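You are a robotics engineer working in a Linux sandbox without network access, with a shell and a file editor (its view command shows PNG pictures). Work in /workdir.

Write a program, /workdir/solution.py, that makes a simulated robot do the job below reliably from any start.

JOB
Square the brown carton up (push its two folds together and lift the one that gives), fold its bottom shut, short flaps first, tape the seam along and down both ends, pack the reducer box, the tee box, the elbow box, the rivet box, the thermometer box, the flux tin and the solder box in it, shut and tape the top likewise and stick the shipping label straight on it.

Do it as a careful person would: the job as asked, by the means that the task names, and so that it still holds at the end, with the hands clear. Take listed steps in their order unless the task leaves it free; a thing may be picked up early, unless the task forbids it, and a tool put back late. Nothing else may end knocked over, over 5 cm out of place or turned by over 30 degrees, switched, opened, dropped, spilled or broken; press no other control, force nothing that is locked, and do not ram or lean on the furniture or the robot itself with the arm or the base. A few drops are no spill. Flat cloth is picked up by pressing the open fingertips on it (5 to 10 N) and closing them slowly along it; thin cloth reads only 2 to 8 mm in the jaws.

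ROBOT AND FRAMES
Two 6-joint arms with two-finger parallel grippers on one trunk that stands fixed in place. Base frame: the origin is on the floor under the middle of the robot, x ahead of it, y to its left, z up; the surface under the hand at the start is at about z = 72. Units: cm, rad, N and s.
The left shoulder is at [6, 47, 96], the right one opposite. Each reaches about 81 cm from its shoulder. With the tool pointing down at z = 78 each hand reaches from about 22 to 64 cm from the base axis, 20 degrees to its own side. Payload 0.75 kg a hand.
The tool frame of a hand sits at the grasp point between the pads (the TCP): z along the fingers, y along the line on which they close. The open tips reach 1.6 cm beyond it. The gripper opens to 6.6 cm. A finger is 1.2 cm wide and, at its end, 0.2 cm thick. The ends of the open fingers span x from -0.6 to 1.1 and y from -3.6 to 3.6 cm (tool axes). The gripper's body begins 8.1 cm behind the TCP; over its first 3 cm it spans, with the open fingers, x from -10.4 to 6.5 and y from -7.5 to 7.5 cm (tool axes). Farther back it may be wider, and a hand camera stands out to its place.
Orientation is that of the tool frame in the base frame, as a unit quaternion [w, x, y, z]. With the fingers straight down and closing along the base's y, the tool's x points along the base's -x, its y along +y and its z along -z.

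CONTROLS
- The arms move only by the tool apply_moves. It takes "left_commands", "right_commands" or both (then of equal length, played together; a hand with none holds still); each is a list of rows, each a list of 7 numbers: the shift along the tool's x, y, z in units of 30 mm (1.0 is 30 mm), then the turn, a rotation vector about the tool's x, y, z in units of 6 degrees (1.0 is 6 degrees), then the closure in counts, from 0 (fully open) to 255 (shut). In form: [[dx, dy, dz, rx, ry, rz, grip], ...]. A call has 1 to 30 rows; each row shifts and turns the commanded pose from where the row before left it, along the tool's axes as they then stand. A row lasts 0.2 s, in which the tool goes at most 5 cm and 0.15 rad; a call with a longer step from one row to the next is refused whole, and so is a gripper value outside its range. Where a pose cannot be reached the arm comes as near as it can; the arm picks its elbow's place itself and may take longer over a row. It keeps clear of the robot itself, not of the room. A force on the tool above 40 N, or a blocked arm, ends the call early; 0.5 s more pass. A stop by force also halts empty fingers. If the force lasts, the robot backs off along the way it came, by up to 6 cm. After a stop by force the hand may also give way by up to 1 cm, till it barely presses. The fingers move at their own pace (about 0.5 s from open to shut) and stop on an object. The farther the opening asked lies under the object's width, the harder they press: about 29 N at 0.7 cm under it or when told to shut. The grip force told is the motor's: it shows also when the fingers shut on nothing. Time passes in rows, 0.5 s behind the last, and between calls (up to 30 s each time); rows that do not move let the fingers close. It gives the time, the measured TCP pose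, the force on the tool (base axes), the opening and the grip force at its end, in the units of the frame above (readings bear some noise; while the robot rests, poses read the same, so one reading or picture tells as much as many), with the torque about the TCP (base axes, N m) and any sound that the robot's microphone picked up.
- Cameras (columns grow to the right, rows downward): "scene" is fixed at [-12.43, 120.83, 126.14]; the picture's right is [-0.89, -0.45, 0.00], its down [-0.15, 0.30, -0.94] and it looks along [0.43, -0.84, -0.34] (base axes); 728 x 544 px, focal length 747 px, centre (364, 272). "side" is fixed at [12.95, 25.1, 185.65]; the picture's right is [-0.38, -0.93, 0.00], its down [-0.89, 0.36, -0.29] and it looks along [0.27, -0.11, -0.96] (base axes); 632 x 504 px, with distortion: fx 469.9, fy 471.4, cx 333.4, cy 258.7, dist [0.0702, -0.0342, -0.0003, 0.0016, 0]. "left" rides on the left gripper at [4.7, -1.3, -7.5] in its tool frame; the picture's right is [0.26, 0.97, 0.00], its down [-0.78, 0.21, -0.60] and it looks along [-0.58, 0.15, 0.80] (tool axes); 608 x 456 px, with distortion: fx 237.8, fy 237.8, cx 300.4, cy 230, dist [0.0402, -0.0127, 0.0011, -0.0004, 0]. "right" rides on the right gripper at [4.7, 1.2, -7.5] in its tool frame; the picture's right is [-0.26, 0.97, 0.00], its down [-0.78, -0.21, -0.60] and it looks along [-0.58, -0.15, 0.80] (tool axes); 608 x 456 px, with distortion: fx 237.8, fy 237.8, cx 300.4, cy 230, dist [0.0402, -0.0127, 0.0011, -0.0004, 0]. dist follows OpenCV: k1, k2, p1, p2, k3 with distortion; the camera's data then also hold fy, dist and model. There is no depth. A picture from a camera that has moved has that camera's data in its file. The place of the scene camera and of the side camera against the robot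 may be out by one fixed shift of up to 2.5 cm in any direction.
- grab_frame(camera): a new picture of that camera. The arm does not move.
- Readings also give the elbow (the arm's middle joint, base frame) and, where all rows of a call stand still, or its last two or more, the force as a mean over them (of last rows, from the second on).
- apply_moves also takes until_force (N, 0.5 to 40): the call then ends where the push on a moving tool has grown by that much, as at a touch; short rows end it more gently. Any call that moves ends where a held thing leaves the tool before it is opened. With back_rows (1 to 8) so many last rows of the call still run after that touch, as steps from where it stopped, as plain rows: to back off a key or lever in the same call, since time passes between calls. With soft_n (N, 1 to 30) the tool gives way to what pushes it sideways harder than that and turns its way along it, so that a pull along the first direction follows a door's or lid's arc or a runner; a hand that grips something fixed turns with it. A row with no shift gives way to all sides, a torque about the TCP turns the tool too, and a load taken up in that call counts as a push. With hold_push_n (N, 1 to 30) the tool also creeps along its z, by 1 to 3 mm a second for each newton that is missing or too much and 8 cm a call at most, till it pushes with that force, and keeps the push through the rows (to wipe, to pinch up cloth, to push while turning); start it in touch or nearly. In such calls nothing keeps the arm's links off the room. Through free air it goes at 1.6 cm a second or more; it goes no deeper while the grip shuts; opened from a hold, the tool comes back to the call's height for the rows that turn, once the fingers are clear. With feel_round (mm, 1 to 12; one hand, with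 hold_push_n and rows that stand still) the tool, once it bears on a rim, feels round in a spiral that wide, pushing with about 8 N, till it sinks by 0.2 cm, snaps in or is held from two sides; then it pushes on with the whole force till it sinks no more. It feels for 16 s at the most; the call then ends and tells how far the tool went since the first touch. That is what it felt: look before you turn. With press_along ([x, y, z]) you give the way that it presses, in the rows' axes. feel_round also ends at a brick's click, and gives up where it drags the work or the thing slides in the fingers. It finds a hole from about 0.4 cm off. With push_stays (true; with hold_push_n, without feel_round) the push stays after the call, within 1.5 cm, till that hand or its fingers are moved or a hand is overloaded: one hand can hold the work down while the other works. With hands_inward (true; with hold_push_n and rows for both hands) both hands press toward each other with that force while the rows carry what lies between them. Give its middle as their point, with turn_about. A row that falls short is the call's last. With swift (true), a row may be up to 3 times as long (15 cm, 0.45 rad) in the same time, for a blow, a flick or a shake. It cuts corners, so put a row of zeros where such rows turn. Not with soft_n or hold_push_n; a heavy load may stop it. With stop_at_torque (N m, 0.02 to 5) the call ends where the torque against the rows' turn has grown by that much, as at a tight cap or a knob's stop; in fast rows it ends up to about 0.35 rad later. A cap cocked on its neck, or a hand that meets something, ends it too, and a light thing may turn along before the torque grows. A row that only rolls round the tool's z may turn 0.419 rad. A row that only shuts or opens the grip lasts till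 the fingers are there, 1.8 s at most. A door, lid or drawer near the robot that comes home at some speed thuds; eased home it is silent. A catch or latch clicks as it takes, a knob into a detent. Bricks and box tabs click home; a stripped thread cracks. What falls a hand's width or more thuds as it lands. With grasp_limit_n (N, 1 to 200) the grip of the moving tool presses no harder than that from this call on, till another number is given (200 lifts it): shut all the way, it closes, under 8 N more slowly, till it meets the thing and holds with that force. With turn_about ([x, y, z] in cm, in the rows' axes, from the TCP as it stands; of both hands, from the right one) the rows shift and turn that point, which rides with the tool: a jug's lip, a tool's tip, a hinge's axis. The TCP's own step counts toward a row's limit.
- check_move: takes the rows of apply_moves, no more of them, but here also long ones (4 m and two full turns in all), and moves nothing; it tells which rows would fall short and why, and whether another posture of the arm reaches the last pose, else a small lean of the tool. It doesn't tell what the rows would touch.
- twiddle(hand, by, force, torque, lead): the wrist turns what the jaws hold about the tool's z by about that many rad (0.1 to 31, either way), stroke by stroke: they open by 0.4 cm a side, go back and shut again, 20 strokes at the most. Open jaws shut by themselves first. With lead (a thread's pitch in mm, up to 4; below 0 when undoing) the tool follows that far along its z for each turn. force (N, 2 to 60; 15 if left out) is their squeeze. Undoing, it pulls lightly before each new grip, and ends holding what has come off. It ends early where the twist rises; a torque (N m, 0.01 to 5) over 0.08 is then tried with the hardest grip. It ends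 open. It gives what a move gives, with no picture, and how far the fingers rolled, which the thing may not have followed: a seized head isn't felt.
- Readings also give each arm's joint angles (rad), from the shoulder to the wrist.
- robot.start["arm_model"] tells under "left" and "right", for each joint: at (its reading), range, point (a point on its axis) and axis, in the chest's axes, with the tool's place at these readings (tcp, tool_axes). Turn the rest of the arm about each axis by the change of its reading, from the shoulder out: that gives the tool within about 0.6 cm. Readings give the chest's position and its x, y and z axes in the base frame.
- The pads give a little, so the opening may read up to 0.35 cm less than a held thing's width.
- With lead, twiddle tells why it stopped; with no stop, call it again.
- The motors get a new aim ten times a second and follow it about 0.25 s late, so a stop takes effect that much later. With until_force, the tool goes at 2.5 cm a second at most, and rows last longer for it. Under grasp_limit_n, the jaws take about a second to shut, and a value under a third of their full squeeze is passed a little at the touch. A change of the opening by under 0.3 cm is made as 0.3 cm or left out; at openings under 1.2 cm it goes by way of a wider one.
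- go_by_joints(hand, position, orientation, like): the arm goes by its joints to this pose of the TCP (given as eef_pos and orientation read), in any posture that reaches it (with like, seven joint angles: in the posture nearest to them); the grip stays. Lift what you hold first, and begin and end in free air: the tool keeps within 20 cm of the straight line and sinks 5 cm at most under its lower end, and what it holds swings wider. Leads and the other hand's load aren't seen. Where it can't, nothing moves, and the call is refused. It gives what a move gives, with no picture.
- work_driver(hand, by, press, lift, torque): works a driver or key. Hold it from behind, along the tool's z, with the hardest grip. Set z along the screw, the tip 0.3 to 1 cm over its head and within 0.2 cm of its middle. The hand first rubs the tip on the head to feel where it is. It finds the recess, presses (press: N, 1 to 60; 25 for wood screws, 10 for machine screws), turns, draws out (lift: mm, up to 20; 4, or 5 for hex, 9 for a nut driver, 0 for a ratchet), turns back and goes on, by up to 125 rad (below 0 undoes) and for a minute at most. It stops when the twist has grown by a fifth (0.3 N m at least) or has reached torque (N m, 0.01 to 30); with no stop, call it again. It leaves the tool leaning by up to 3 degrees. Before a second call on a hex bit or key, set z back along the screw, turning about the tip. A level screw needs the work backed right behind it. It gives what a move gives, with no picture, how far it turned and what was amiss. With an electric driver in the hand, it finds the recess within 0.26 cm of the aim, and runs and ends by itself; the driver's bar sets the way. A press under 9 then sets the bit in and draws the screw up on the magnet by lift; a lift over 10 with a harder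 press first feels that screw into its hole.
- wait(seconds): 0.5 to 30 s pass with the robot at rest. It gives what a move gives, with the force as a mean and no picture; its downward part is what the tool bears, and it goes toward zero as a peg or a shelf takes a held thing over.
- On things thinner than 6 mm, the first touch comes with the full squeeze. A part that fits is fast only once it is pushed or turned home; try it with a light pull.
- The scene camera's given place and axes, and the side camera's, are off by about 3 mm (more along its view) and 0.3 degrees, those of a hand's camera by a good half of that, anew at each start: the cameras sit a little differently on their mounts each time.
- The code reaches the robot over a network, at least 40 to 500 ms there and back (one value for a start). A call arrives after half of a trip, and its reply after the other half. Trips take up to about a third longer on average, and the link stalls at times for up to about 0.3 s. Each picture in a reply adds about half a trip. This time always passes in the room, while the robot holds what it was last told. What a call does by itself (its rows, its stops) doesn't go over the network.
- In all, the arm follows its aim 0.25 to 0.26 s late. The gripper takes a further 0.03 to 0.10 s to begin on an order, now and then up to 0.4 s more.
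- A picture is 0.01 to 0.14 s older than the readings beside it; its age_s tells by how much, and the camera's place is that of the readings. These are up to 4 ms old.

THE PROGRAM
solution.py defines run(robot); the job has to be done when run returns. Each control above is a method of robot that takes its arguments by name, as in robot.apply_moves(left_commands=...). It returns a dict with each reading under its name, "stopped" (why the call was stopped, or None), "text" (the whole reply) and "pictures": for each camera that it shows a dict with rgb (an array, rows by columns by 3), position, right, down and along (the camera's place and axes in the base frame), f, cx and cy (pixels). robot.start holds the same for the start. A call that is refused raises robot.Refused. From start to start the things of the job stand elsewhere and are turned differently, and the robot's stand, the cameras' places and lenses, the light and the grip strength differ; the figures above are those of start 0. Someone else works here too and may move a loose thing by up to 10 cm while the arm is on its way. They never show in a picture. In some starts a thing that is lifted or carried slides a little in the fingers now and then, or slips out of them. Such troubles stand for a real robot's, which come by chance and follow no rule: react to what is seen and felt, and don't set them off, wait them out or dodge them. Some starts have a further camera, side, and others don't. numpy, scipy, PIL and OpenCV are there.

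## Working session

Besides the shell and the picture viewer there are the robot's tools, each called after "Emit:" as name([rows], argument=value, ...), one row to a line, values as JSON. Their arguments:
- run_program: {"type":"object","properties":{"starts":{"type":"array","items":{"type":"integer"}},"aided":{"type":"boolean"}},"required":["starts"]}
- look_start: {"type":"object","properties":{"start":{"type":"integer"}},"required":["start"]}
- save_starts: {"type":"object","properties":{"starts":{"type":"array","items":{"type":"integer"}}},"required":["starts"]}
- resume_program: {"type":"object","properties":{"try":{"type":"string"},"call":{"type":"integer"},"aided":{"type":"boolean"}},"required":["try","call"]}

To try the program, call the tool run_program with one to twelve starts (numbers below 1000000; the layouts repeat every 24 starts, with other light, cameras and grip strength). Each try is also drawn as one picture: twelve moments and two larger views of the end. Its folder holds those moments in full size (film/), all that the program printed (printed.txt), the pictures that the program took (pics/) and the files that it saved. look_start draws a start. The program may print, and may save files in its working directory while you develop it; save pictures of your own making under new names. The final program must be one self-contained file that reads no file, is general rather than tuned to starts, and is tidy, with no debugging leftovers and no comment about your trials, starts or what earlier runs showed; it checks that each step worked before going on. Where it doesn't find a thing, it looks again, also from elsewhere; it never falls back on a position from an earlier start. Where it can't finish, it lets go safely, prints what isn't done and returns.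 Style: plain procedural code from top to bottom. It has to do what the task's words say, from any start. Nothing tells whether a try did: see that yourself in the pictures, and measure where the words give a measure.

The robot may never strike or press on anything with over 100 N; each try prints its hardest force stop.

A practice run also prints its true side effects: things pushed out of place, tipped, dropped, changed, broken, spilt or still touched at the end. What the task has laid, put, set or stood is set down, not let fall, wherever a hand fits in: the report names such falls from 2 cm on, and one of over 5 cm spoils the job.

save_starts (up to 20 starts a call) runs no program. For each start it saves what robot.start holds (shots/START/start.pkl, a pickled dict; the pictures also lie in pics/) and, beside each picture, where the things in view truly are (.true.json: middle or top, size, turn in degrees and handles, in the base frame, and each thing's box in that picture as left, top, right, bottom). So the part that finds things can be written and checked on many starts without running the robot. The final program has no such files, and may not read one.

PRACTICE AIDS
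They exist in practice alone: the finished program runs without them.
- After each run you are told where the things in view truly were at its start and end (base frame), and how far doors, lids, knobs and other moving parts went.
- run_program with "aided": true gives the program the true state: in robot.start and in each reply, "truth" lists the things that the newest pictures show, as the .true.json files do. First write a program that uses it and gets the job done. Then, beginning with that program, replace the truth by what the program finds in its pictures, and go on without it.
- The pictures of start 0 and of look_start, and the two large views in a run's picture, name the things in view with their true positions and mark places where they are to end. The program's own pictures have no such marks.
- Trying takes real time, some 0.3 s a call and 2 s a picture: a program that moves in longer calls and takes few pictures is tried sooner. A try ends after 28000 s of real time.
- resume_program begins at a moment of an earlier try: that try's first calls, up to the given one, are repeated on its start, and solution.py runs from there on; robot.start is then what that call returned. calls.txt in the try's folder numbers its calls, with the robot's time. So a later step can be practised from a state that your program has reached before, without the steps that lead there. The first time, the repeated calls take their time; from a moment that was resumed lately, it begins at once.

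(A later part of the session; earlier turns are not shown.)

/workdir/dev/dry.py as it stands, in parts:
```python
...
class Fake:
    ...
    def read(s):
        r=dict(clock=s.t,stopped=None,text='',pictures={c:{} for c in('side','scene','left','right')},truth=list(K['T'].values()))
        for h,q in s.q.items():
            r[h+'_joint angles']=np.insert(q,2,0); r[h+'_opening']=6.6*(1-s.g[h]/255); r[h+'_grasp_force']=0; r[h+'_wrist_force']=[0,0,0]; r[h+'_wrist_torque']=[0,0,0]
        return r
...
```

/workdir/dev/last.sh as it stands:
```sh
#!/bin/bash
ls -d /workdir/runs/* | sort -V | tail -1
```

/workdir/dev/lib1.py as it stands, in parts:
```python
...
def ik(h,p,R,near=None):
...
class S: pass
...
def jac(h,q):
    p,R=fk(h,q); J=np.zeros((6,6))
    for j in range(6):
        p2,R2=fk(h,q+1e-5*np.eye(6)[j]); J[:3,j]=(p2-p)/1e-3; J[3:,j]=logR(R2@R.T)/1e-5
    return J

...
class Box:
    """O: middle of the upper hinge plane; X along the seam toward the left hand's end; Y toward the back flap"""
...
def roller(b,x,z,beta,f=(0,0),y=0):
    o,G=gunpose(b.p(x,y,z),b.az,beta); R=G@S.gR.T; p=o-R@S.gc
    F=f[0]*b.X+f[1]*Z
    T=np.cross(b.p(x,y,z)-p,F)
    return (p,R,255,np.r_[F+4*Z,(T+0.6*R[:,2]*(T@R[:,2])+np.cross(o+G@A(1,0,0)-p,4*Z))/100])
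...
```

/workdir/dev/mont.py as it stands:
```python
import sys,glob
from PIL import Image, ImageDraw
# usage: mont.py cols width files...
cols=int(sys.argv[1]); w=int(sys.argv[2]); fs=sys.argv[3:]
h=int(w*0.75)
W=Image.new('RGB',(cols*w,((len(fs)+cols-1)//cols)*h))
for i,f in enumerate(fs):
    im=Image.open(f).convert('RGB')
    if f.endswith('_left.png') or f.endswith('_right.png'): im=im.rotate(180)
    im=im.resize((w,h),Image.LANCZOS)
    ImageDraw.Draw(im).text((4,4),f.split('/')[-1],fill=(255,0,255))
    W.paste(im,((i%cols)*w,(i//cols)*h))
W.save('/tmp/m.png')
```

```bash
cd /workdir; for e in 5 10 9 17 18 19 20 23 24; do echo "#### e$e"; cat dev/e$e.py; done; cat dev/dry.py dev/l.sh dev/crop.py dev/vis0.py; ls runs | tail -5
```

```text
#### e5
def cart():
    c=S.T['brown carton']; C=A(*c['centre']); C[2]=72; ex=rot('z',c['yaw'])@A(1,0,0)
    return C,ex,np.cross(Z,ex),c['yaw']
def at(p,R,g=None,f=(0,0,0)): return (tip(p,R),R,g,f)
def edge(p,R,g=None,f=(0,0,0)): return (np.array(p,float)-R@A(-0.6,0,1.6),R,g,f)
def run(robot):
    init(robot,8); snap('side'); obstacles()
    C,ex,ey,yaw=cart()
    RL=hand(-40,10); RR=hand(40,10)
    pl=C-7*ex; pr=C+24*ex
    go('above',joint=True,free=True,left=at(pl+11*Z,RL,255),right=at(pr+11*Z,RR,255))
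    go('low',free=True,left=at(pl+2.5*Z,RL),right=at(pr+2.5*Z,RR))
    d=A(-6.5,0,0)
    go('drag',step=1,left=[at(pl+0.3*Z,RL),at(pl+d+0.3*Z,RL),at(pl+d+5*Z,RL)],right=[at(pr+0.6*Z,RR),at(pr+d+0.6*Z,RR),at(pr+d+5*Z,RR)])
    snap('scene'); state(); obstacles(); ck('dragged')
    C,ex,ey,yaw=cart()
    Lf=C-12*ex+0.5*ey; Rf=C+29*ex-1.5*ey
    def HL(t): return hand(yaw,t)
    def HR(t): return hand(yaw+180,t)
    RL=HL(22); RR=HR(8); zl=0.45; zr=0.6
    go('above',joint=True,free=True,left=edge(Lf-0.7*ex+6*Z,RL,255),right=edge(Rf+0.7*ex+8*Z,RR,gcount(2.5)))
    go('low',free=True,left=edge(Lf-0.7*ex+2*Z,RL),right=edge(Rf+0.7*ex+2*Z,RR)); settle('left','right')
    go('down',step=0.6,left=edge(Lf-0.7*ex+(zl-0.2)*Z,RL),right=edge(Rf+0.7*ex+zr*Z,RR))
    Rf=Rf+0.15*ex
    go('in',step=0.5,left=edge(Lf+zl*Z,RL),right=edge(Rf+zr*Z,RR))
    for th,F in ((2,10),(2,20),(6,22),(12,20),(20,12),(35,6),(50,4),(65,3),(80,3),(90,3)):
        t=np.radians(th); sh=min(7,17*(1-np.cos(t))*0.9)
        RL=HL(np.interp(th,[35,80],[22,44])); RR=HR(np.interp(th,[20,90],[8,45]))
        go(f'th{th}',step=0.6,left=edge(Lf+sh*ex+np.interp(th,[35,80],[zl,1.5])*Z,RL,None,F*ex),right=edge(Rf+(sh-17*(1-np.cos(t)))*ex+(zr-0.6+17*np.sin(t))*Z,RR,None,-F*ex))
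        if F!=10: snap('scene'); state()
    ck('square')
    dump()
#### e10
def run(robot):
    again(robot,8,41)
    C,ex,ey,yaw=cart()
    p,R=S.cmd['right']; RR=hand(yaw+150,20)
    go('off',step=1.5,right=[(p+1*ex+3*Z,R),at(C+2*ex+21*Z,RR,gcount(4))]); snap('scene'); state()
    C,ex,ey,yaw=cart(); w=np.radians(S.T['left wall']['now']); sh=17*np.cos(w)
    go('press',step=0.6,right=[at(C+sh*ex+(0.75+17*np.sin(w))*Z,RR),at(C+sh*ex+(0.75+17*np.sin(w))*Z,RR,None,-4*Z),at(C+17.8*Z,RR,None,-10*Z-3*ex)]); snap('scene'); state()
    ck('pinned')
    C,ex,ey,yaw=cart()
    H=C-12.35*ex-4.7*ey+10*Z
    def P(a,r): a=np.radians(a); return H+r*(-ey*np.cos(a)+ex*np.sin(a))
    def L(b): return at(P(b,6),hand(yaw+10+b*0.55,75))
    go('to',step=1,left=L(50))
    for a in (80,100,125):
        go(f'fold{a}',step=1,left=[L(b) for b in range(50,a+1,10)]+[L(a)]); snap('scene'); state()
        go('back',step=1,left=[L(b) for b in range(a-10,19,-10)]); snap('scene'); state()
    ck('folded')
    robot.wait(seconds=20); S.n+=1; snap('scene'); state()
    go('out',step=1.5,left=[at(P(30,11),hand(yaw+60,75)),at(C-6*ex-12*ey+10*Z,hand(yaw+60,75)),at(C+9*ex-10.7*ey+10*Z,hand(yaw+60,75))]); snap('scene'); state()
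    go('outward',step=1,left=at(C+15.5*ex-9.7*ey+10*Z,hand(yaw+60,75))); snap('scene'); state()
    go('back',step=1,left=at(C+9*ex-10.7*ey+10*Z,hand(yaw+60,75))); snap('scene'); state()
    p,R=meas('right')
    go('release',step=1,right=(p+3*Z,R)); snap('scene'); state()
#### e9
def run(robot):
    again(robot,8,69)
    O,B=boxpose(); ex,ey,n=B.T; note(O,B.ravel())
    RLb=B.T@wallhand(ex,unit(ey-n)); RRb=B.T@wallhand(-ex,unit(ey-n)); g=gcount(3)
    def L(O,B,out=0,f=0): return edge(O+B@A(-12.35-out,-2,-1),B@RLb,g,f*B[:,0])
    def R_(O,B,out=0,f=0): return edge(O+B@A(12.35+out,-2,1),B@RRb,g,-f*B[:,0])
    B1=rot('z',-90); O1=A(40,-4,82)
    path=[(O+1*Z,B),(O1,B1)]
    for th in (15,30,45,60,75,90):
        t=np.radians(th); path.append((A(40,-4,72+13.55*np.sin(t)+8.85*np.cos(t)+1),B1@rot('x',-th)))
    B2=B1@rot('x',-90)
    path+=[(A(40,-4,86),B2),(A(40,-4,85.55),B2)]
    q=plan(left=[L(O+6*Z,B,3),L(O,B)]+[L(*p) for p in path],right=[R_(O+6*Z,B,4),R_(O,B)]+[R_(*p) for p in path])
    go('back',left=(S.cmd['left'][0]+A(-3,3,0),))
    go('up',left=[(S.cmd['left'][0]+A(-2,8,2),),(S.cmd['left'][0]+A(-2,12,14),)],right=(S.cmd['right'][0]+A(0,-14,4),))
    go('above',joint=q,free=True,left=L(O+8*Z,B,3),right=R_(O+8*Z,B,3))
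    go('low',free=True,left=L(O,B,2),right=R_(O,B,2))
    ck('beside')
    go('in',step=0.7,left=[L(O,B,0.5),L(O,B,0,10)],right=[R_(O,B,0.5),R_(O,B,0,10)]); snap('scene'); state()
    for i,j in ((0,2),(2,5),(5,8),(8,10)):
        go('carry',step=2,ang=0.1,left=[L(*p,0,10) for p in path[i:j]],right=[R_(*p,0,10) for p in path[i:j]]); snap('scene'); state()
    ck('stood')
    go('out',step=1,left=L(*path[-1],3),right=R_(*path[-1],3)); snap('scene','side'); state()
    ck('free')
#### e17
def run(robot):
    again(robot,8,87)
    b=seen(); b2=Box((41,3,b.O[2]),137); note(b.O,b.az); S.P=b.pts(57)
    q=plan(left=[anchor(b,9),anchor(b,0),takeover(b,45),takeover(b,90)],right=[back(shortflap(b,-1,-10,7,d=1),4),shortflap(b,-1,112),fork(b,60,5,6.6),fork(b,92,52,3)])
    go('up',left=(S.cmd['left'][0]+A(0,4,12),),right=(S.cmd['right'][0]+A(0,-8,12),))
    go('above',joint=q,free=True,left=anchor(b,8,0.8),right=back(shortflap(b,-1,-10,7,d=1),4))
    go('low',free=True,step=2,left=anchor(b,5,0.8),right=shortflap(b,-1,-10,7,d=1)); S.P=b.pts(90,0)
    go('near',step=1,left=[anchor(b,2,0.6,2),anchor(b,-0.3,0.4,5),anchor(b,-0.3,0,5)]); S.P=b.pts(90,90)
    for arc in(((0,6.5),(20,6.9)),((40,7),),((60,6.6),),((80,6),(100,5.5),(118,5.2))):
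        go('far',step=1,right=[shortflap(b,-1,a,r) for a,r in arc]); snap('side'); state()
    need(now('right bottom flap')>95,'far flap')
    b=b if DRY else seen(); note(b.O,b.az)
    go('over',step=2.5,right=[shortflap(b,-1,85,5.5,rest=62),shortflap(b,-1,58,5.5,d=0.5),fork(b,60,0,6.6,d=8.5,y=8),fork(b,90,0,6.6,d=10.5)])
    go('low',step=2.5,free=True,right=fork(b,55,5,6.6,d=1.5))
    go('press',step=1,right=[fork(b,a,np.interp(a,[55,90],[5,12]),6.6,rest=62) for a in(62,78,94)]); snap('side'); state()
    go('fork',step=0.5,ang=0.07,right=fork(b,94,32,5)); snap('side'); state()
    go('fork',step=0.5,ang=0.07,right=fork(b,94,50,2.8)); snap('side'); state()
    ck('first'); S.P=b.pts(90,90,47)
    need(now('back bottom flap')>38,'fork')
    go('over',step=2,free=True,left=[anchor(b,2,0.8),anchor(b,10,0.8),takeover(b,47,d=3),takeover(b,47,d=0.8)]); go('take',step=0.6,left=takeover(b,53)); snap('side'); state()
    w=fork(b,90,43,5,d=1.3,y=4.6)
    go('out',step=1,right=[fork(b,90,47,4.5,d=0.3),w]); go('out',step=2,right=[(w[0]-9*b.X,),(w[0]-12*b.X+10*Z,)]); snap('side'); state()
    ck('taken'); S.P=b.pts(90,90,90)
    go('back',step=0.8,left=[takeover(b,a) for a in(65,78,91)]); snap('side'); state()
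    need(now('back bottom flap')>75,'take')
    if not DRY: b=seen()
    mid=[Box(b.O+(b2.O-b.O)*s,b.az+(b2.az-b.az)*s) for s in np.linspace(0,1,5)]
    go('above',joint=True,free=True,right=pinch(b,11,4)); go('low',free=True,right=pinch(b,3,4)); go('pinch',n=3,hold=2,right=pinch(b,3,0))
    go('off',step=1.5,left=[takeover(b,70,d=0.2),takeover(b,50,d=0.2),takeover(b,40,d=3)]); S.P=b2.pts(85,85,46)
    q=plan(left=[back(backflap(b2,40,6.7,d=2),5),backflap(b2,90,6.7)])
    go('above',joint=q,free=True,left=back(backflap(b2,40,6.7,d=2),5))
    go('yaw',step=1.5,ang=0.09,right=[pinch(m,3.2,0) for m in mid[1:]]); go('set',n=2,right=pinch(b2,3,0,3)); snap('side'); state()
    ck('yawed')
    b=b2 if DRY else seen(); S.P=b.pts(90,90,90)
    go('low',free=True,left=backflap(b,40,6.7,d=1))
    go('back',step=0.8,left=[backflap(b,50,6.7),backflap(b,70,6.7),backflap(b,90,6.7,f=6)]); snap('side'); state()
    need(now('back bottom flap')>75,'again')
    go('open',n=2,hold=1,right=pinch(b2,3,4)); go('up',right=pinch(b2,11,4))
    go('above',joint=True,free=True,right=back(frontflap(b,-10,d=1),4)); go('low',free=True,right=frontflap(b,-10,d=1)); S.P=b.pts(90,90,90,90)
    go('front',step=1,right=[frontflap(b,a) for a in(0,20,40,60,75)]+[frontflap(b,90,f=5)]); snap('side'); state()
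    ck('both')
    go('shift',step=1,left=[backflap(b,90,6.7,0.9),backflap(b,90,10.4,0.9),backflap(b,90,10.4,f=12)]); snap('side'); state()
    go('off',right=back(frontflap(b,90,d=1),12)); snap('side','scene'); state()
    ck('held')
#### e18
def run(robot):
    again(robot,8,102)
    b=seen(); b2=Box((41,3,b.O[2]),137); note(b.O,b.az); S.P=b.pts(90,90)
    if DRY: S.cmd['left']=anchor(b,-0.3)[:2]; S.q['left']=ik('left',*S.cmd['left']); S.cmd['right']=shortflap(b,-1,118)[:2]; S.q['right']=ik('right',*S.cmd['right'])
    S.grip['left']=0
    go('over',step=2.5,right=[shortflap(b,-1,85,5.5,rest=62),shortflap(b,-1,58,5.5,d=0.5),shortflap(b,-1,58,5.5,d=4),at(b.p(-7,3,10.5),hand(b.az,15),gcount(4)),hinge(b,0,10.5,4,0.5)])
    go('low',step=2.5,free=True,right=hinge(b,0,4,4,0.5)); settle('right')
    go('press',step=1,right=hinge(b,0,-0.2,2.5,0.5,4)); snap('side'); state()
    go('pinch',n=3,hold=2,right=hinge(b,0,-0.2,0,f=4)); snap('side'); state()
    S.P=b.pts(90,90,90); go('fold',step=0.5,ang=0.08,right=[hinge(b,a,-0.2,0,f=3) for a in(20,40,51)]); snap('side'); state()
    ck('first'); S.P=b.pts(90,90,54)
    need(now('back bottom flap')>38,'fork')
    go('over',step=2,free=True,left=[anchor(b,2,0.8),anchor(b,9,0.8),takeover(b,46,d=3),takeover(b,46,d=0.8)]); go('take',step=0.6,left=takeover(b,53)); snap('side'); state()
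    go('open',n=2,hold=1,right=hinge(b,50,0.3,1.4)); w=hinge(b,50,4.5,1.4,x=-17)
    go('out',step=1.5,right=[hinge(b,50,3,1.4,x=-8),hinge(b,50,4.2,1.4,x=-11),w,(w[0]+8*Z-2*b.X,)]); snap('side'); state()
    ck('taken'); S.P=b.pts(90,90,90)
    go('back',step=0.8,left=[takeover(b,a) for a in(65,78,93)]); snap('side'); state()
    need(now('back bottom flap')>75,'take')
    if not DRY: b=seen()
    mid=[Box(b.O+(b2.O-b.O)*s,b.az+(b2.az-b.az)*s) for s in np.linspace(0,1,5)]
    go('above',joint=True,free=True,right=pinch(b,11,4)); go('low',free=True,right=pinch(b,3,4)); go('pinch',n=3,hold=2,right=pinch(b,3,0))
    go('off',step=1.5,left=[takeover(b,70,d=0.2),takeover(b,50,d=0.2),takeover(b,40,d=3)]); S.P=b2.pts(85,85,46)
    go('away',left=(S.cmd['left'][0]+A(0,14,4),)); snap('side'); state()
    go('yaw',step=1.5,ang=0.09,right=[pinch(m,3.2,0) for m in mid[1:]]); go('set',n=2,right=pinch(b2,3,0,3)); snap('side'); state()
    ck('yawed')
    b=b2 if DRY else seen(); S.P=b.pts(90,90,90)
    q=plan(left=[sideanchor(b,8.5,0.8),sideanchor(b,0)]); go('above',joint=q,free=True,left=sideanchor(b,8.5,0.8))
    go('back',step=1,left=[sideanchor(b,5,0.8,2),sideanchor(b,0.2,0.5,8),sideanchor(b,0.1,0,8)]); snap('side'); state()
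    need(now('back bottom flap')>75,'again')
    go('open',n=2,hold=1,right=pinch(b2,3,4)); go('up',right=pinch(b2,11,4))
    go('above',joint=True,free=True,right=back(frontflap(b,-10,d=1),4)); go('low',free=True,right=frontflap(b,-10,d=1)); S.P=b.pts(90,90,90,90)
    go('front',step=1,right=[frontflap(b,a) for a in(0,20,40,60,75)]+[frontflap(b,92,f=3)]); snap('side'); state()
    ck('both')
    go('off',step=2,right=[frontflap(b,60,d=0.3),frontflap(b,40,d=2),back(frontflap(b,30,d=4),12)],left=[sideanchor(b,3,0.8),sideanchor(b,8,0.8),(sideanchor(b,8,0.8)[0]+A(-5,12,3),)]); snap('side','scene'); state()
    ck('loose')
#### e19
def gunin():
    if DRY or 'red tape gun' not in S.fresh: return
    t=S.T['red tape gun']; p,R=meas('right'); c=R.T@(A(*t['centre'])-p); h=R.T@(A(*t['handles'][0])-p); note('   gun in hand',c.round(1),h.round(1),t['centre'],t['yaw'],t['tilt'])
def run(robot):
    again(robot,8,142)
    b=seen(); note(b.O,b.az); S.P=b.pts(90,90,50,50)
    if DRY: b=Box((40.6,3,90.65),136)
    o0=A(45.3,-34.9,76.1); G0=rot('z',9)
    def first(o0,G0): p,R,_,_=grip(o0,G0); return (p,rot('z',0)@G0@rot('x',11)@INH,0)
    P=[back(first(o0,G0),10),first(o0,G0)]+[grip(*rollover(o0,G0,s)) for s in np.linspace(0.12,1,8)]
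    q=[x for x in branches('right',P) if x[1][0][4]<0][0]; note('   plan',q[0])
    go('away',right=(S.cmd['right'][0]+A(5,-20,0),))
    go('above',joint={'right':q[1][0]},free=True,right=P[0]); snap('right'); state()
    if not DRY: t=S.T['red tape gun']; o0=A(*t['centre']); G0=rot('z',t['yaw'])
    go('low',free=True,right=back(first(o0,G0),4)); go('low',free=True,step=1.5,right=first(o0,G0)); settle('right'); snap('right'); state()
    go('shut',n=3,hold=3,right=(None,None,255)); snap('right'); gunin()
    W=lambda s,up=0: grip(*rollover(o0,G0,s,up=up),f=2.5*Z)
    go('roll',step=2,ang=0.1,right=[W(s) for s in np.linspace(0.15,0.5,4)]); snap('right'); gunin()
    go('roll',step=2,ang=0.1,right=[W(s) for s in np.linspace(0.6,0.85,3)]); snap('right'); gunin()
    go('lift',step=2,ang=0.1,right=[grip(*rollover(o0,G0,1,up=u),f=4*Z) for u in(3,10)]); snap('right','scene','side'); gunin()
    ck('gun')
    go('near',step=3,ang=0.1,right=grip(*gunpose(b.p(-19,0,-3),b.az,85),f=4*Z)); snap('right'); gunin()
    def top(z,w,f=0): return at(b.p(7.5,0,z),hand(b.az+180,25),gcount(w),-f*Z)
    q=plan(left=[top(8,6.6),top(0,3)])
    go('above',joint=q,free=True,left=top(8,6.6)); go('close',step=1,left=[top(5.3,6.6),top(3,4.5,6),top(0.6,3.2,10),top(0.5,3.2,15)]); snap('left','scene','side'); state()
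    ck('held')
#### e20
def run(robot):
    again(robot,8,164)
    b=seen(); holdgun()
    if DRY: b=Box((40.6,3,90.65),136); S.cmd['right']=roller(b,-19,-3,85)[:2]; S.q['right']=ik('right',*S.cmd['right'],S.q['right'])
    note(b.O,b.az); S.P=b.pts(90,90,90,90)
    def top(z,w,f=0): return at(b.p(7.5,0,z),hand(b.az+180,25),gcount(w),-f*Z)
    q=plan(left=[top(8,6.6),top(0,3)])
    go('above',joint=q,free=True,left=top(8,6.6)); go('close',step=1,left=[top(5.3,6.6),top(3,6.6,8),top(0.7,6.6,16),top(0.6,6.6,20)]); snap('scene','side'); state()
    need(min(now('back bottom flap'),now('front bottom flap'))>85,'flaps')
    if not DRY: b=seen()
    go('wall',step=1.5,free=True,right=roller(b,-15.5,-5,85)); settle('right'); snap('side'); where(b)
    ck('wall')
    go('touch',step=0.5,hold=3,right=[roller(b,-13.5,-5,85),roller(b,-13.5,-5,85,(6,0))]); snap('right','side'); where(b); state()
    go('up',step=0.7,right=roller(b,-13.5,0.3,85,(6,0))); snap('side'); where(b); state()
    go('round',step=0.5,right=[roller(b,-12.35-1.15*np.cos(a),0.3+1.15*np.sin(a),85,(6*np.cos(a),-6*np.sin(a))) for a in np.radians([30,60,90])]+[roller(b,-8,1.5,75,(0,-7))]); snap('left','side'); where(b); state()
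    go('top',step=1,right=roller(b,-3,1.5,75,(0,-7))); snap('left','right','scene','side'); where(b); state()
    ck('half')
#### e23
def run(robot):
    resume(robot,'040_start8','wall'); S.obst.pop('roll',0); S.obst.pop('handle',0)
    b=Box((40.8,2.75,90.65),136)
    def top(z,w,f=0): return at(b.p(7.5,0,z),hand(b.az+180,25),gcount(w),-f*Z)
    def side(z,f=0,x=-3,y=5.8): return edge(b.p(x,y,z),hand(b.az+120,30),gcount(3),-f*Z)
    go('turn',step=2,free=True,right=roller(b,-15.5,-6,100))
    go('touch',step=0.5,hold=2,right=[roller(b,-13.5,-6,100),roller(b,-13.5,-6,100,(7,0))]); snap('side'); where(b)
    go('upw',step=0.5,right=roller(b,-13.5,-3,100,(7,0))); go('upw',step=0.5,right=roller(b,-13.5,0,100,(7,0))); snap('side'); where(b)
    go('round',step=0.5,right=[roller(b,-13.3,1.3,95,(5,0)),roller(b,-12.2,1.5,90,(3,-3)),roller(b,-11,1.35,85,(2,-10))]); snap('side'); where(b)
    for x in(-7,-3):
        go('top',step=0.5,right=roller(b,x,1.35,85,(2,-10))); snap('side'); where(b)
    go('lift',step=1.5,left=[top(0.6,6.6),top(5,6.6),at(b.p(9,11,5),hand(b.az+150,25))])
    go('top',step=1,right=roller(b,4,1.35,85,(2,-10))); go('top',step=0.5,right=roller(b,10,1.35,85,(2,-10))); snap('side'); where(b); state()
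    go('over',step=2.5,free=True,left=side(4)); snap('left'); go('press',step=1,left=[side(0.2),side(0.2,15)])
    ck('edge')
    go('round',step=0.5,right=[roller(b,11.5,1.35,70,(2,-9)),roller(b,13,1.2,55,(2,-6)),roller(b,14,0.3,50,(0,-3)),roller(b,13.8,-0.8,48,(0,-2))]); snap('scene'); where(b); state()
    go('down',step=0.5,right=[roller(b,13.5,-1.5,48,(-6,-2)),roller(b,13.5,-5.5,48,(-6,-2))]); snap('scene'); where(b); state()
    ck('tail')
    for be in(58,68,78):
        go(f'cut{be}',step=0.7,right=roller(b,13.5+max(0,be-61)*0.04,-5.5,be,(-6,0))); snap('scene'); where(b)
    go('off',step=1,right=roller(b,18,-5,70)); go('off',step=2,right=roller(b,18,8,70)); go('off',step=3,right=roller(b,5,8,70,y=-12)); snap('scene','side'); state()
    ck('cut')
    go('look',step=3,right=[roller(b,-20,8,60,y=-12),roller(b,-45,0,15,y=-8)]); snap('right')
#### e24
def run(robot):
    resume(robot,'043_start8','tail'); S.n=206; sync('right'); S.obst.pop('roll',0); S.obst.pop('handle',0)
    b=Box((40.8,2.75,90.65),136)
    for s in(0.25,0.5,1):
        if not go('off',step=1.5,right=roller(b,18-13*s,8,70,y=-12*s)): note(S.r['text']); snap('scene','side'); return
    o0=A(45.3,-35,76.1); G0=rot('z',10)
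    def W(s,up=0,f=2.5):
        o,G=rollover(o0,G0,s,up=up); R=G@INH; return (o-R@S.gc,R,255,f*Z)
    go('home',step=3,ang=0.1,right=[roller(b,-15,8,60,y=-12),W(1,12,4),W(0.85,3,4)])
    go('unroll',step=2,ang=0.1,right=[W(s) for s in np.linspace(0.85,0.13,7)]); snap('right'); state()
    go('open',n=2,hold=1,right=W(0.13,f=0)[:2]+(gcount(4.5),)); go('up',right=back(S.cmd['right'],12)); snap('right'); state()
    p,R=S.cmd['left']; go('up',left=(p+8*Z,))
    R=hand(b.az,55)@rot('z',180)
    for R,p in((hand(b.az-35,20),b.p(-22,-7,2)),):
        go('look',joint=plan(right=[(p,R),(p+Z,R)]),right=(p,R,0)); snap('right','side','scene'); state()
    ck('taped')
# dry.py run ck : runs solution.py against a perfect kinematic robot, from a checkpoint; prints warnings only
import sys,os,pickle,numpy as np
os.makedirs('/tmp/dry',exist_ok=True); os.chdir('/tmp/dry'); open('log.txt','w').close()
G={}; exec(open('/workdir/solution.py').read(),G)
K=pickle.load(open(f'/workdir/runs/{sys.argv[1]}/ck_{sys.argv[2]}.pkl','rb'))
class Fake:
    def __init__(s):
        s.q={h:K['q'][h]-K['off'][h] for h in K['q']}; s.g=dict(K['grip']); s.t=0; s.start=s.read()
    def read(s):
        r=dict(clock=s.t,stopped=None,text='',pictures={c:{} for c in('side','scene','left','right')},truth=list(K['T'].values()))
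        for h,q in s.q.items():
            r[h+'_joint angles']=np.insert(q,2,0); r[h+'_opening']=6.6*(1-s.g[h]/255); r[h+'_grasp_force']=0; r[h+'_wrist_force']=[0,0,0]; r[h+'_wrist_torque']=[0,0,0]
        return r
    def apply_moves(s,**k):
        for h in s.q:
            rows=k.get(h+'_commands')
            if not rows: continue
            p,R=G['fk'](h,s.q[h]); n=len(rows)
            for w in rows:
                p=p+R@np.array(w[:3])*3; R=R@G['rv'](np.radians(6)*np.array(w[3:6])); s.q[h]=G['solve'](h,p,R,s.q[h]); s.g[h]=w[6]
        s.t+=0.2*n+0.7; return s.read()
    def go_by_joints(s,hand,position,orientation,like):
        s.q[hand]=np.delete(like,2); s.t+=4; print('HOP',hand); return s.read()
    def grab_frame(s,camera): return s.read()
    def wait(s,seconds): s.t+=seconds; return s.read()
f=Fake(); G['DRY']=True
try: G['run'](f)
finally:
    last=None
    for l in open('log.txt'):
        if any(k in l for k in('plan','CLEAR','limit','beyond','CHECK')):
            if l[:12]!=last or 'plan' in l or 'XCLEAR' in l or 'DCLEAR' in l: print(l.strip().replace('np.float64',''))
            last=l[:12]
    print('time',round(f.t))
#!/bin/bash
# l.sh cols width pattern nlines : short log; montage of the last pictures matching pattern (5th arg: how many)
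D=$(/workdir/dev/last.sh)
sed -E 's/ q\[[^]]*\]//g; s/ \[24.0, 10.1, 0.4\]//; s/ \[30.7, 12.5, 5.8\]//; s/\. / /g; s/\.\]/]/g; s/np.float64//g' $D/log.txt | cut -c1-240 | tail -n ${4:-100} | grep -v -E '\] (above|low|settle|up|away) [^Sh]*$' | sed -E 's/ (left|back|front|right) [bt]=-?0\b//g; s/ back wall=[0-9]+//; s/ o0.0//g; s/red tape gun/gun/; s/brown carton/C/; s/the force on the tool passed its limit at//'
tail -5 $D/printed.txt
python3 /workdir/dev/mont.py $1 $2 $(ls $D/pics/*png | grep -v '/000_' | grep -E "${3:-.}" | tail -n ${5:-12})
import sys,cv2,numpy as np,glob,subprocess
D=subprocess.check_output('/workdir/dev/last.sh').decode().strip(); out=[]
W=int(sys.argv[1])
for a in sys.argv[2:]:
    f,*r=a.split(':'); f=f if '/' in f else glob.glob(f'{D}/pics/{f}*png')[0]; im=cv2.imread(f)
    if r: x,y,w=map(int,r[0].split(',')); im=im[y:y+w*3//4,x:x+w]
    out.append(cv2.resize(im,(W,W*3//4),interpolation=cv2.INTER_CUBIC))
n=1800//W
while len(out)>n and len(out)%n: out.append(out[0]*0)
cv2.imwrite('/tmp/m.png',np.vstack([np.hstack(out[i:i+n]) for i in range(0,len(out),n)]))
def camRt(c): return np.column_stack([c['right'],c['down'],c['along']]).astype(float),np.array(c['position'],float)
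def project(c,P,Rt=None):
    R,t=Rt or camRt(c)
    X=(np.asarray(P,float)-t)@R; z=np.maximum(X[...,2],1e-3); x=X[...,0]/z; y=X[...,1]/z
    k=c.get('dist',[0]*5); r2=np.minimum(x*x+y*y,3.5); g=1+k[0]*r2+k[1]*r2**2+k[4]*r2**3
    xd=x*g+2*k[2]*x*y+k[3]*(r2+2*x*x); yd=y*g+k[2]*(r2+2*y*y)+2*k[3]*x*y
    return np.stack([c['f']*xd+c['cx'],c.get('fy',c['f'])*yd+c['cy']],-1)
def rays(c,uv,Rt=None):
    R,t=Rt or camRt(c)
    K=np.array([[c['f'],0,c['cx']],[0,c.get('fy',c['f']),c['cy']],[0,0,1.]])
    n=cv2.undistortPoints(np.asarray(uv,float).reshape(-1,1,2),K,np.array(c.get('dist',[0]*5),float)).reshape(-1,2)
    return np.column_stack([n,np.ones(len(n))])@R.T
def onplane(c,uv,z,Rt=None):
    R,t=Rt or camRt(c); d=rays(c,uv,Rt); return t+d*((z-t[2])/d[:,2:3])
def ortho(c,z,x0,x1,y0,y1,res,Rt=None,img=None):
    X,Y=np.meshgrid(np.arange(x1,x0,-res),np.arange(y1,y0,-res),indexing='ij')
    uv=project(c,np.stack([X,Y,np.full_like(X,z)],-1),Rt).astype(np.float32)
    return cv2.remap(c['rgb'] if img is None else img,uv[...,0],uv[...,1],cv2.INTER_LINEAR)
def drawpoly(im,c,P,col=(255,0,255),Rt=None,close=True,s=1):
    P=np.array(P,float); Q=np.vstack([P,P[:1]]) if close else P
    pts=np.vstack([np.linspace(a,b,25) for a,b in zip(Q[:-1],Q[1:])])
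    R,t=Rt or camRt(c); ok=((pts-t)@R)[:,2]>1
    uv=(project(c,pts,Rt)+0.5)*s-0.5
    for i in range(len(uv)-1):
        if ok[i] and ok[i+1] and np.abs(uv[i:i+2]).max()<3000: cv2.line(im,tuple(np.int32(uv[i]*16)),tuple(np.int32(uv[i+1]*16)),col,1,cv2.LINE_AA,4)
def rect(c,size,yaw,z):
    return np.array([A(c[0],c[1],z)+rot('z',yaw)@A(a*size[0]/2,b*size[1]/2,0) for a,b in((1,1),(-1,1),(-1,-1),(1,-1))])
def mont(ims,cols,w=None,path='/tmp/m.png'):
    w=w or ims[0].shape[1]; h=int(w*ims[0].shape[0]/ims[0].shape[1])
    W=np.zeros((h*((len(ims)+cols-1)//cols),w*cols,3),np.uint8)
    for i,im in enumerate(ims):
        if im.ndim==2: im=np.dstack([im]*3)
        W[(i//cols)*h:(i//cols+1)*h,(i%cols)*w:(i%cols+1)*w]=cv2.resize(im,(w,h),interpolation=cv2.INTER_AREA if w<im.shape[1] else cv2.INTER_CUBIC)
    cv2.imwrite(path,W[...,::-1])
040_start8
041_start8
042_start8
043_start8
044_start8
```

```bash
cd /workdir; cat runs/044_start8/log.txt | tail; tail -12 runs/043_start8/log.txt | cut -c1-220; ls runs/044_start8 runs/044_start8/pics runs/044_start8/film; tail -8 runs/043_start8/calls.txt | cut -c1-200
```

```text
right_wrist_torque: [0.18, 0.08, 0.13]
right_opening: 2.21
right_grasp_force: 31.4
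right_joint angles: [1.484, 0.613, 0.0, 1.019, 1.702, -0.672, -2.086]
right_elbow: [7.91, -25.0, 117.09]
right joints allow a turn about the tool's z of: [5.061, -0.873]
chest position: [0.0, 0.01, 95.99]
chest axes: [[1.0, 0.0, 0.0], [0.0, 1.0, 0.0], [0.0, 0.0, 1.0]]
stops so far: 2, the hardest at 40 N
stopped in row 4 (right hand): the force on the tool passed its limit at 40 N (the readings are from after the stop); the commanded pose is now the measured one
[199 352] cut58 r p[26.3 18.8 103.7] d[-0. 0.3 -0.1] a7 F[-3. 14. -5.] o2.3 q[1.5 0.7 1.2 1.2 -0.7 -1.8]
   roller at [12.5  0.5 -5.2] ['red tape gun']
[201 355] cut68 r p[28. 16.8 105.4] d[-0.5 0.5 0.5] a7 F[-4. 13. -2.] o2.3 q[1.4 0.6 1.3 1.1 -0.6 -1.6]
   roller at [13.4  0.4 -5. ] ['red tape gun']
[203 357] cut78 r p[30.1 14.7 106.5] d[-0.6 0.5 1.2] a6 F[-3. 12. 1.] o2.3 q[1.4 0.5 1.4 1.1 -0.6 -1.3]
   roller at [14.3  0.4 -4.6] ['red tape gun']
[205 360] off r p[25.6 18.8 105.5] d[-0.4 0. 0. ] a2 F[-0. -9. -3.] o2.2 q[1.5 0.7 1.2 1.3 -0.7 -1.6]
[206 363] off r p[25.5 19.2 117.7] d[-0.5 0.3 -0.8] a2 F[-1. -7. -5.] o2.2 q[1.5 0.7 0.8 1.8 -0.7 -2.2]
[207 364] off r p[25.8 17.2 109.3] d[0. 0. 0.] a0 F[-2. -7. -4.] o2.2 q[1.5 0.6 1.1 1.6 -0.7 -2. ] STOP row 3 (right hand): the force on the tool passed its limit at 40 N (t
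   truth  brown carton:[34.6, -3.4, 85.6] y-44.0 t90 [24.0, 10.1, 0.4] back b=90 back wall=92 red tape gun:[27.8, 14.0, 104.5] y-34.0 t91 [30.7, 12.5, 5.8] right b=90 front b=90 left b=90
CHECKPOINT cut call 209
[210 371] look r p[54.7 -20.3 99.9] d[-0.5 0.2 1. ] a2 F[-5. -2. -2.] o2.2 q[0.4 0.3 2. -0.5 -0.8 -1. ]
runs/044_start8:
calls.txt
film
film.png
log.txt
pics
printed.txt
solution.py

runs/044_start8/film:
00_298s.png
01_298s.png
02_316s.png
03_316s.png
04_333s.png
05_333s.png
06_352s.png
07_352s.png
08_365s.png
09_365s.png
10_366s.png
11_366s.png

runs/044_start8/pics:
257_scene.json
257_scene.png
258_side.json
258_side.png
204 357.8 s grab_frame
205 360.4 s apply_moves
206 362.7 s apply_moves
207 364.2 s apply_moves
208 364.6 s grab_frame
209 365.2 s grab_frame
210 370.6 s apply_moves
211 371.0 s grab_frame
```

View /workdir/start0/pics/000_scene.png

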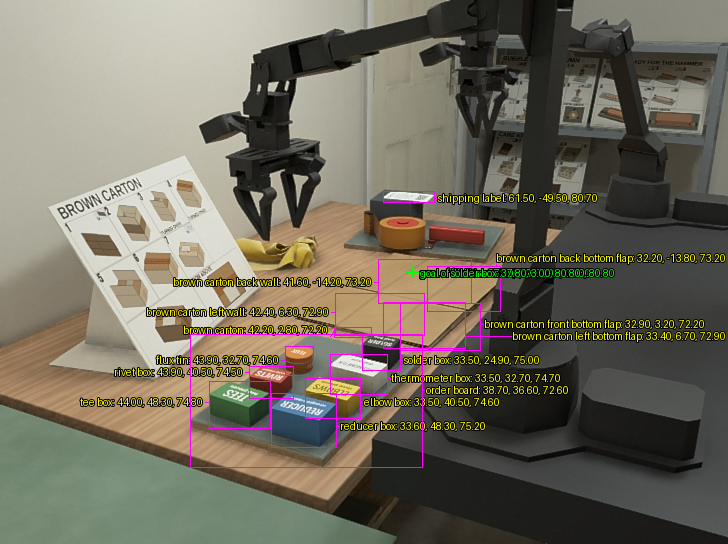

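```bash
cd /workdir; python3 dev/mont.py 2 900 runs/044_start8/pics/257_scene.png runs/044_start8/pics/258_side.png runs/044_start8/film/08_365s.png runs/044_start8/film/09_365s.png; cat runs/044_start8/pics/257_scene.json | head -c 600; echo; cat runs/044_start8/pics/258_side.json | head -c 600
```

```text
{"position": [16.7, 95.63, 107.2], "right": [-0.9671, -0.2544, 0.0], "down": [-0.0685, 0.2605, -0.963], "along": [0.245, -0.9314, -0.2694], "f": 747.3, "cx": 364.0, "cy": 272.0, "age_s": 0.034}
{"position": [-11.79, 20.26, 215.94], "right": [-0.3221, -0.9467, 0.0], "down": [-0.8904, 0.303, -0.3397], "along": [0.3216, -0.1094, -0.9405], "f": 694.3, "cx": 333.4, "cy": 258.7, "fy": 696.4, "dist": [0.0702, -0.0342, -0.0003, 0.0016, 0], "model": "radial", "age_s": 0.043}
```

View /tmp/m.png

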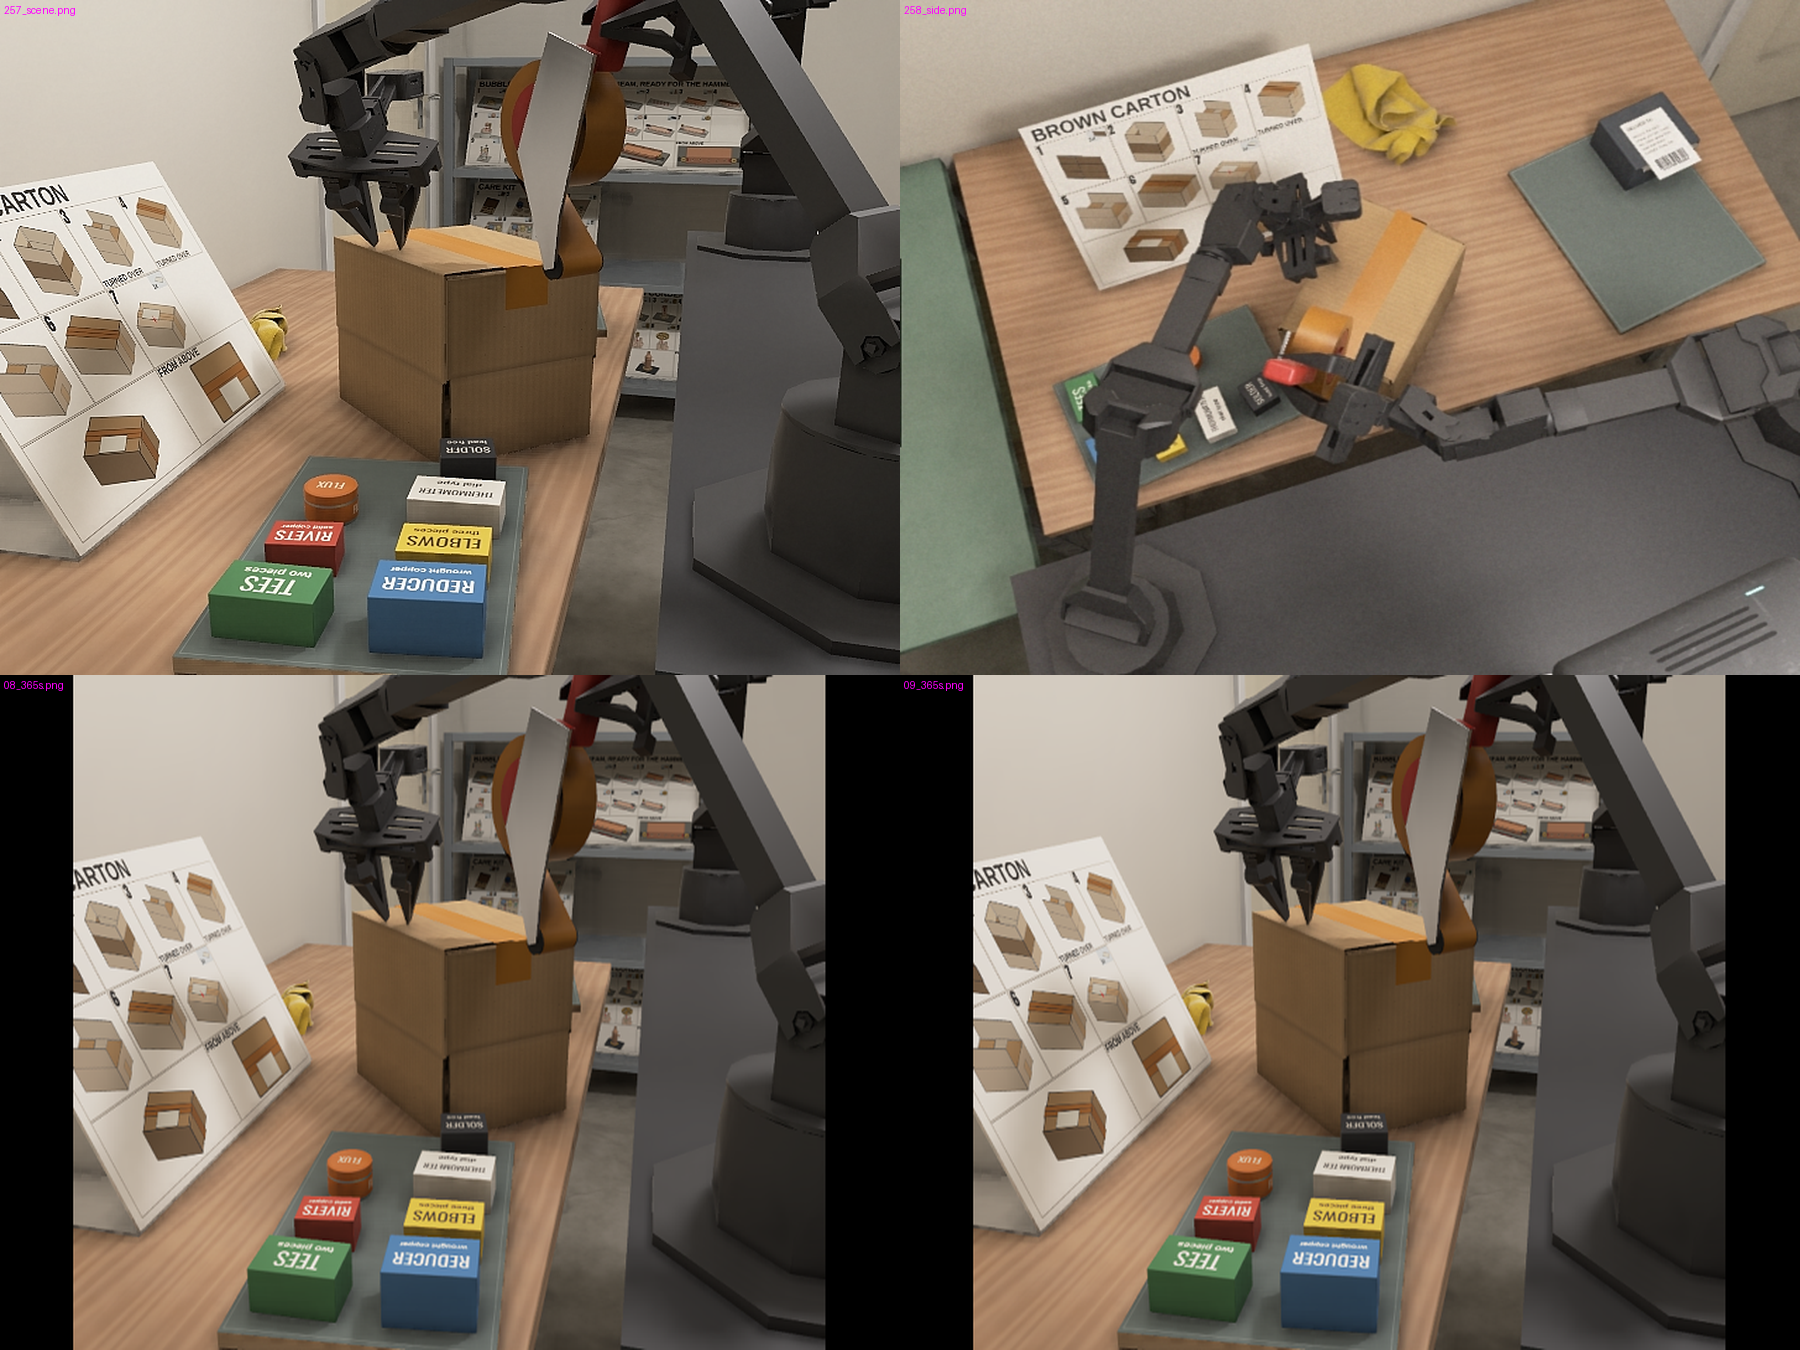

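```bash
cd /workdir; grep -E "^\[(18|19)[0-9] " runs/043_start8/log.txt | grep " r p" | cut -c1-140; cat > /tmp/t.py <<'E'
exec(open('/workdir/dev/lib1.py').read())
K=pickle.load(open('/workdir/runs/043_start8/ck_tail.pkl','rb')); S.gc=K['gc']; S.gR=K['gR']
b=Box((40.8,2.75,90.65),136)
for x,z,be in((18,8,70),(15.5,-5,50),(15.5,3,50),(15.5,3,65),(15.5,3,80),(15.5,0,95),(15.5,3,95),(10,3,80)):
    p,R,_,_=roller(b,x,z,be); q=ik('right',p,R,K['q']['right']); print(x,z,be,p.round(1),q, np.linalg.svd(jac('right',q))[1][-1].round(3) if q is not None else '')
E
python3 /tmp/t.py
```

```text
[181 312] round r p[49.8 -4.5 112.2] d[-0.8 0.5 0. ] a2 F[5. 5. 6.] o2.2 q[0.8 0.2 1.6 -0.3 -0.2 0.2] heard: rip
[183 316] top r p[47.2 -2.1 112.3] d[-0.6 0.1 0.2] a1 F[1. -1. 4.] o2.2 q[0.9 0.2 1.6 0.1 -0.2 -0.3] heard: rip
[185 319] top r p[44.4 0.8 112.2] d[-0.5 0.2 0.1] a1 F[-2. -3. 6.] o2.2 q[1. 0.3 1.6 0.5 -0.2 -0.6] heard: rip, rip
[188 327] top r p[39.1 5.7 112.2] d[-0.7 0.2 0. ] a2 F[-1. -5. 5.] o2.2 q[1.1 0.3 1.6 1. -0.3 -1.1] heard: rip
[189 330] top r p[34.9 9.8 112.2] d[-0.6 0.2 0. ] a2 F[0. -5. 5.] o2.2 q[1.2 0.4 1.5 1.2 -0.4 -1.3] heard: rip, rip
[194 343] round r p[24.5 19.6 108. ] d[-1. 0.3 -1.5] a4 F[-0. -9. -3.] o2.2 q[1.5 0.7 1. 1.5 -0.7 -2. ]
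[195 346] round r p[23.8 20.9 105.9] d[-0. 0. -0.9] a1 F[0. -4. -3.] o2.2 q[1.5 0.8 1. 1.4 -0.8 -2.1]
[197 350] down r p[25.2 20.5 102.1] d[1.2 -0.1 -0.1] a4 F[-2. 3. -0.] o2.3 q[1.5 0.8 1. 1.3 -0.8 -2. ] heard: snap, rip, snap
[199 352] cut58 r p[26.3 18.8 103.7] d[-0. 0.3 -0.1] a7 F[-3. 14. -5.] o2.3 q[1.5 0.7 1.2 1.2 -0.7 -1.8]
18 8 70 [ 26.   18.8 118.5] [ 1.46  0.64  0.78  1.91 -0.75 -2.27] 0.06
15.5 -5 50 [ 23.1  21.6 103. ] [ 1.53  0.84  0.96  1.48 -0.81 -2.05] 0.078
15.5 3 50 [ 23.1  21.6 111. ] [ 1.53  0.79  0.78  1.7  -0.81 -2.36] 0.061
15.5 3 65 [ 26.5  18.3 113.1] [ 1.45  0.61  1.02  1.67 -0.7  -2.05] 0.078
15.5 3 80 [ 30.3  14.6 113.9] [ 1.36  0.47  1.22  1.6  -0.57 -1.7 ] 0.083
15.5 0 95 [ 34.1  11.  110.3] [ 1.25  0.4   1.46  1.25 -0.46 -1.07] 0.081
15.5 3 95 [ 34.1  11.  113.3] [ 1.25  0.38  1.4   1.42 -0.44 -1.27] 0.074
10 3 80 [ 34.3  10.8 113.9] [ 1.26  0.38  1.38  1.48 -0.47 -1.58] 0.078
```

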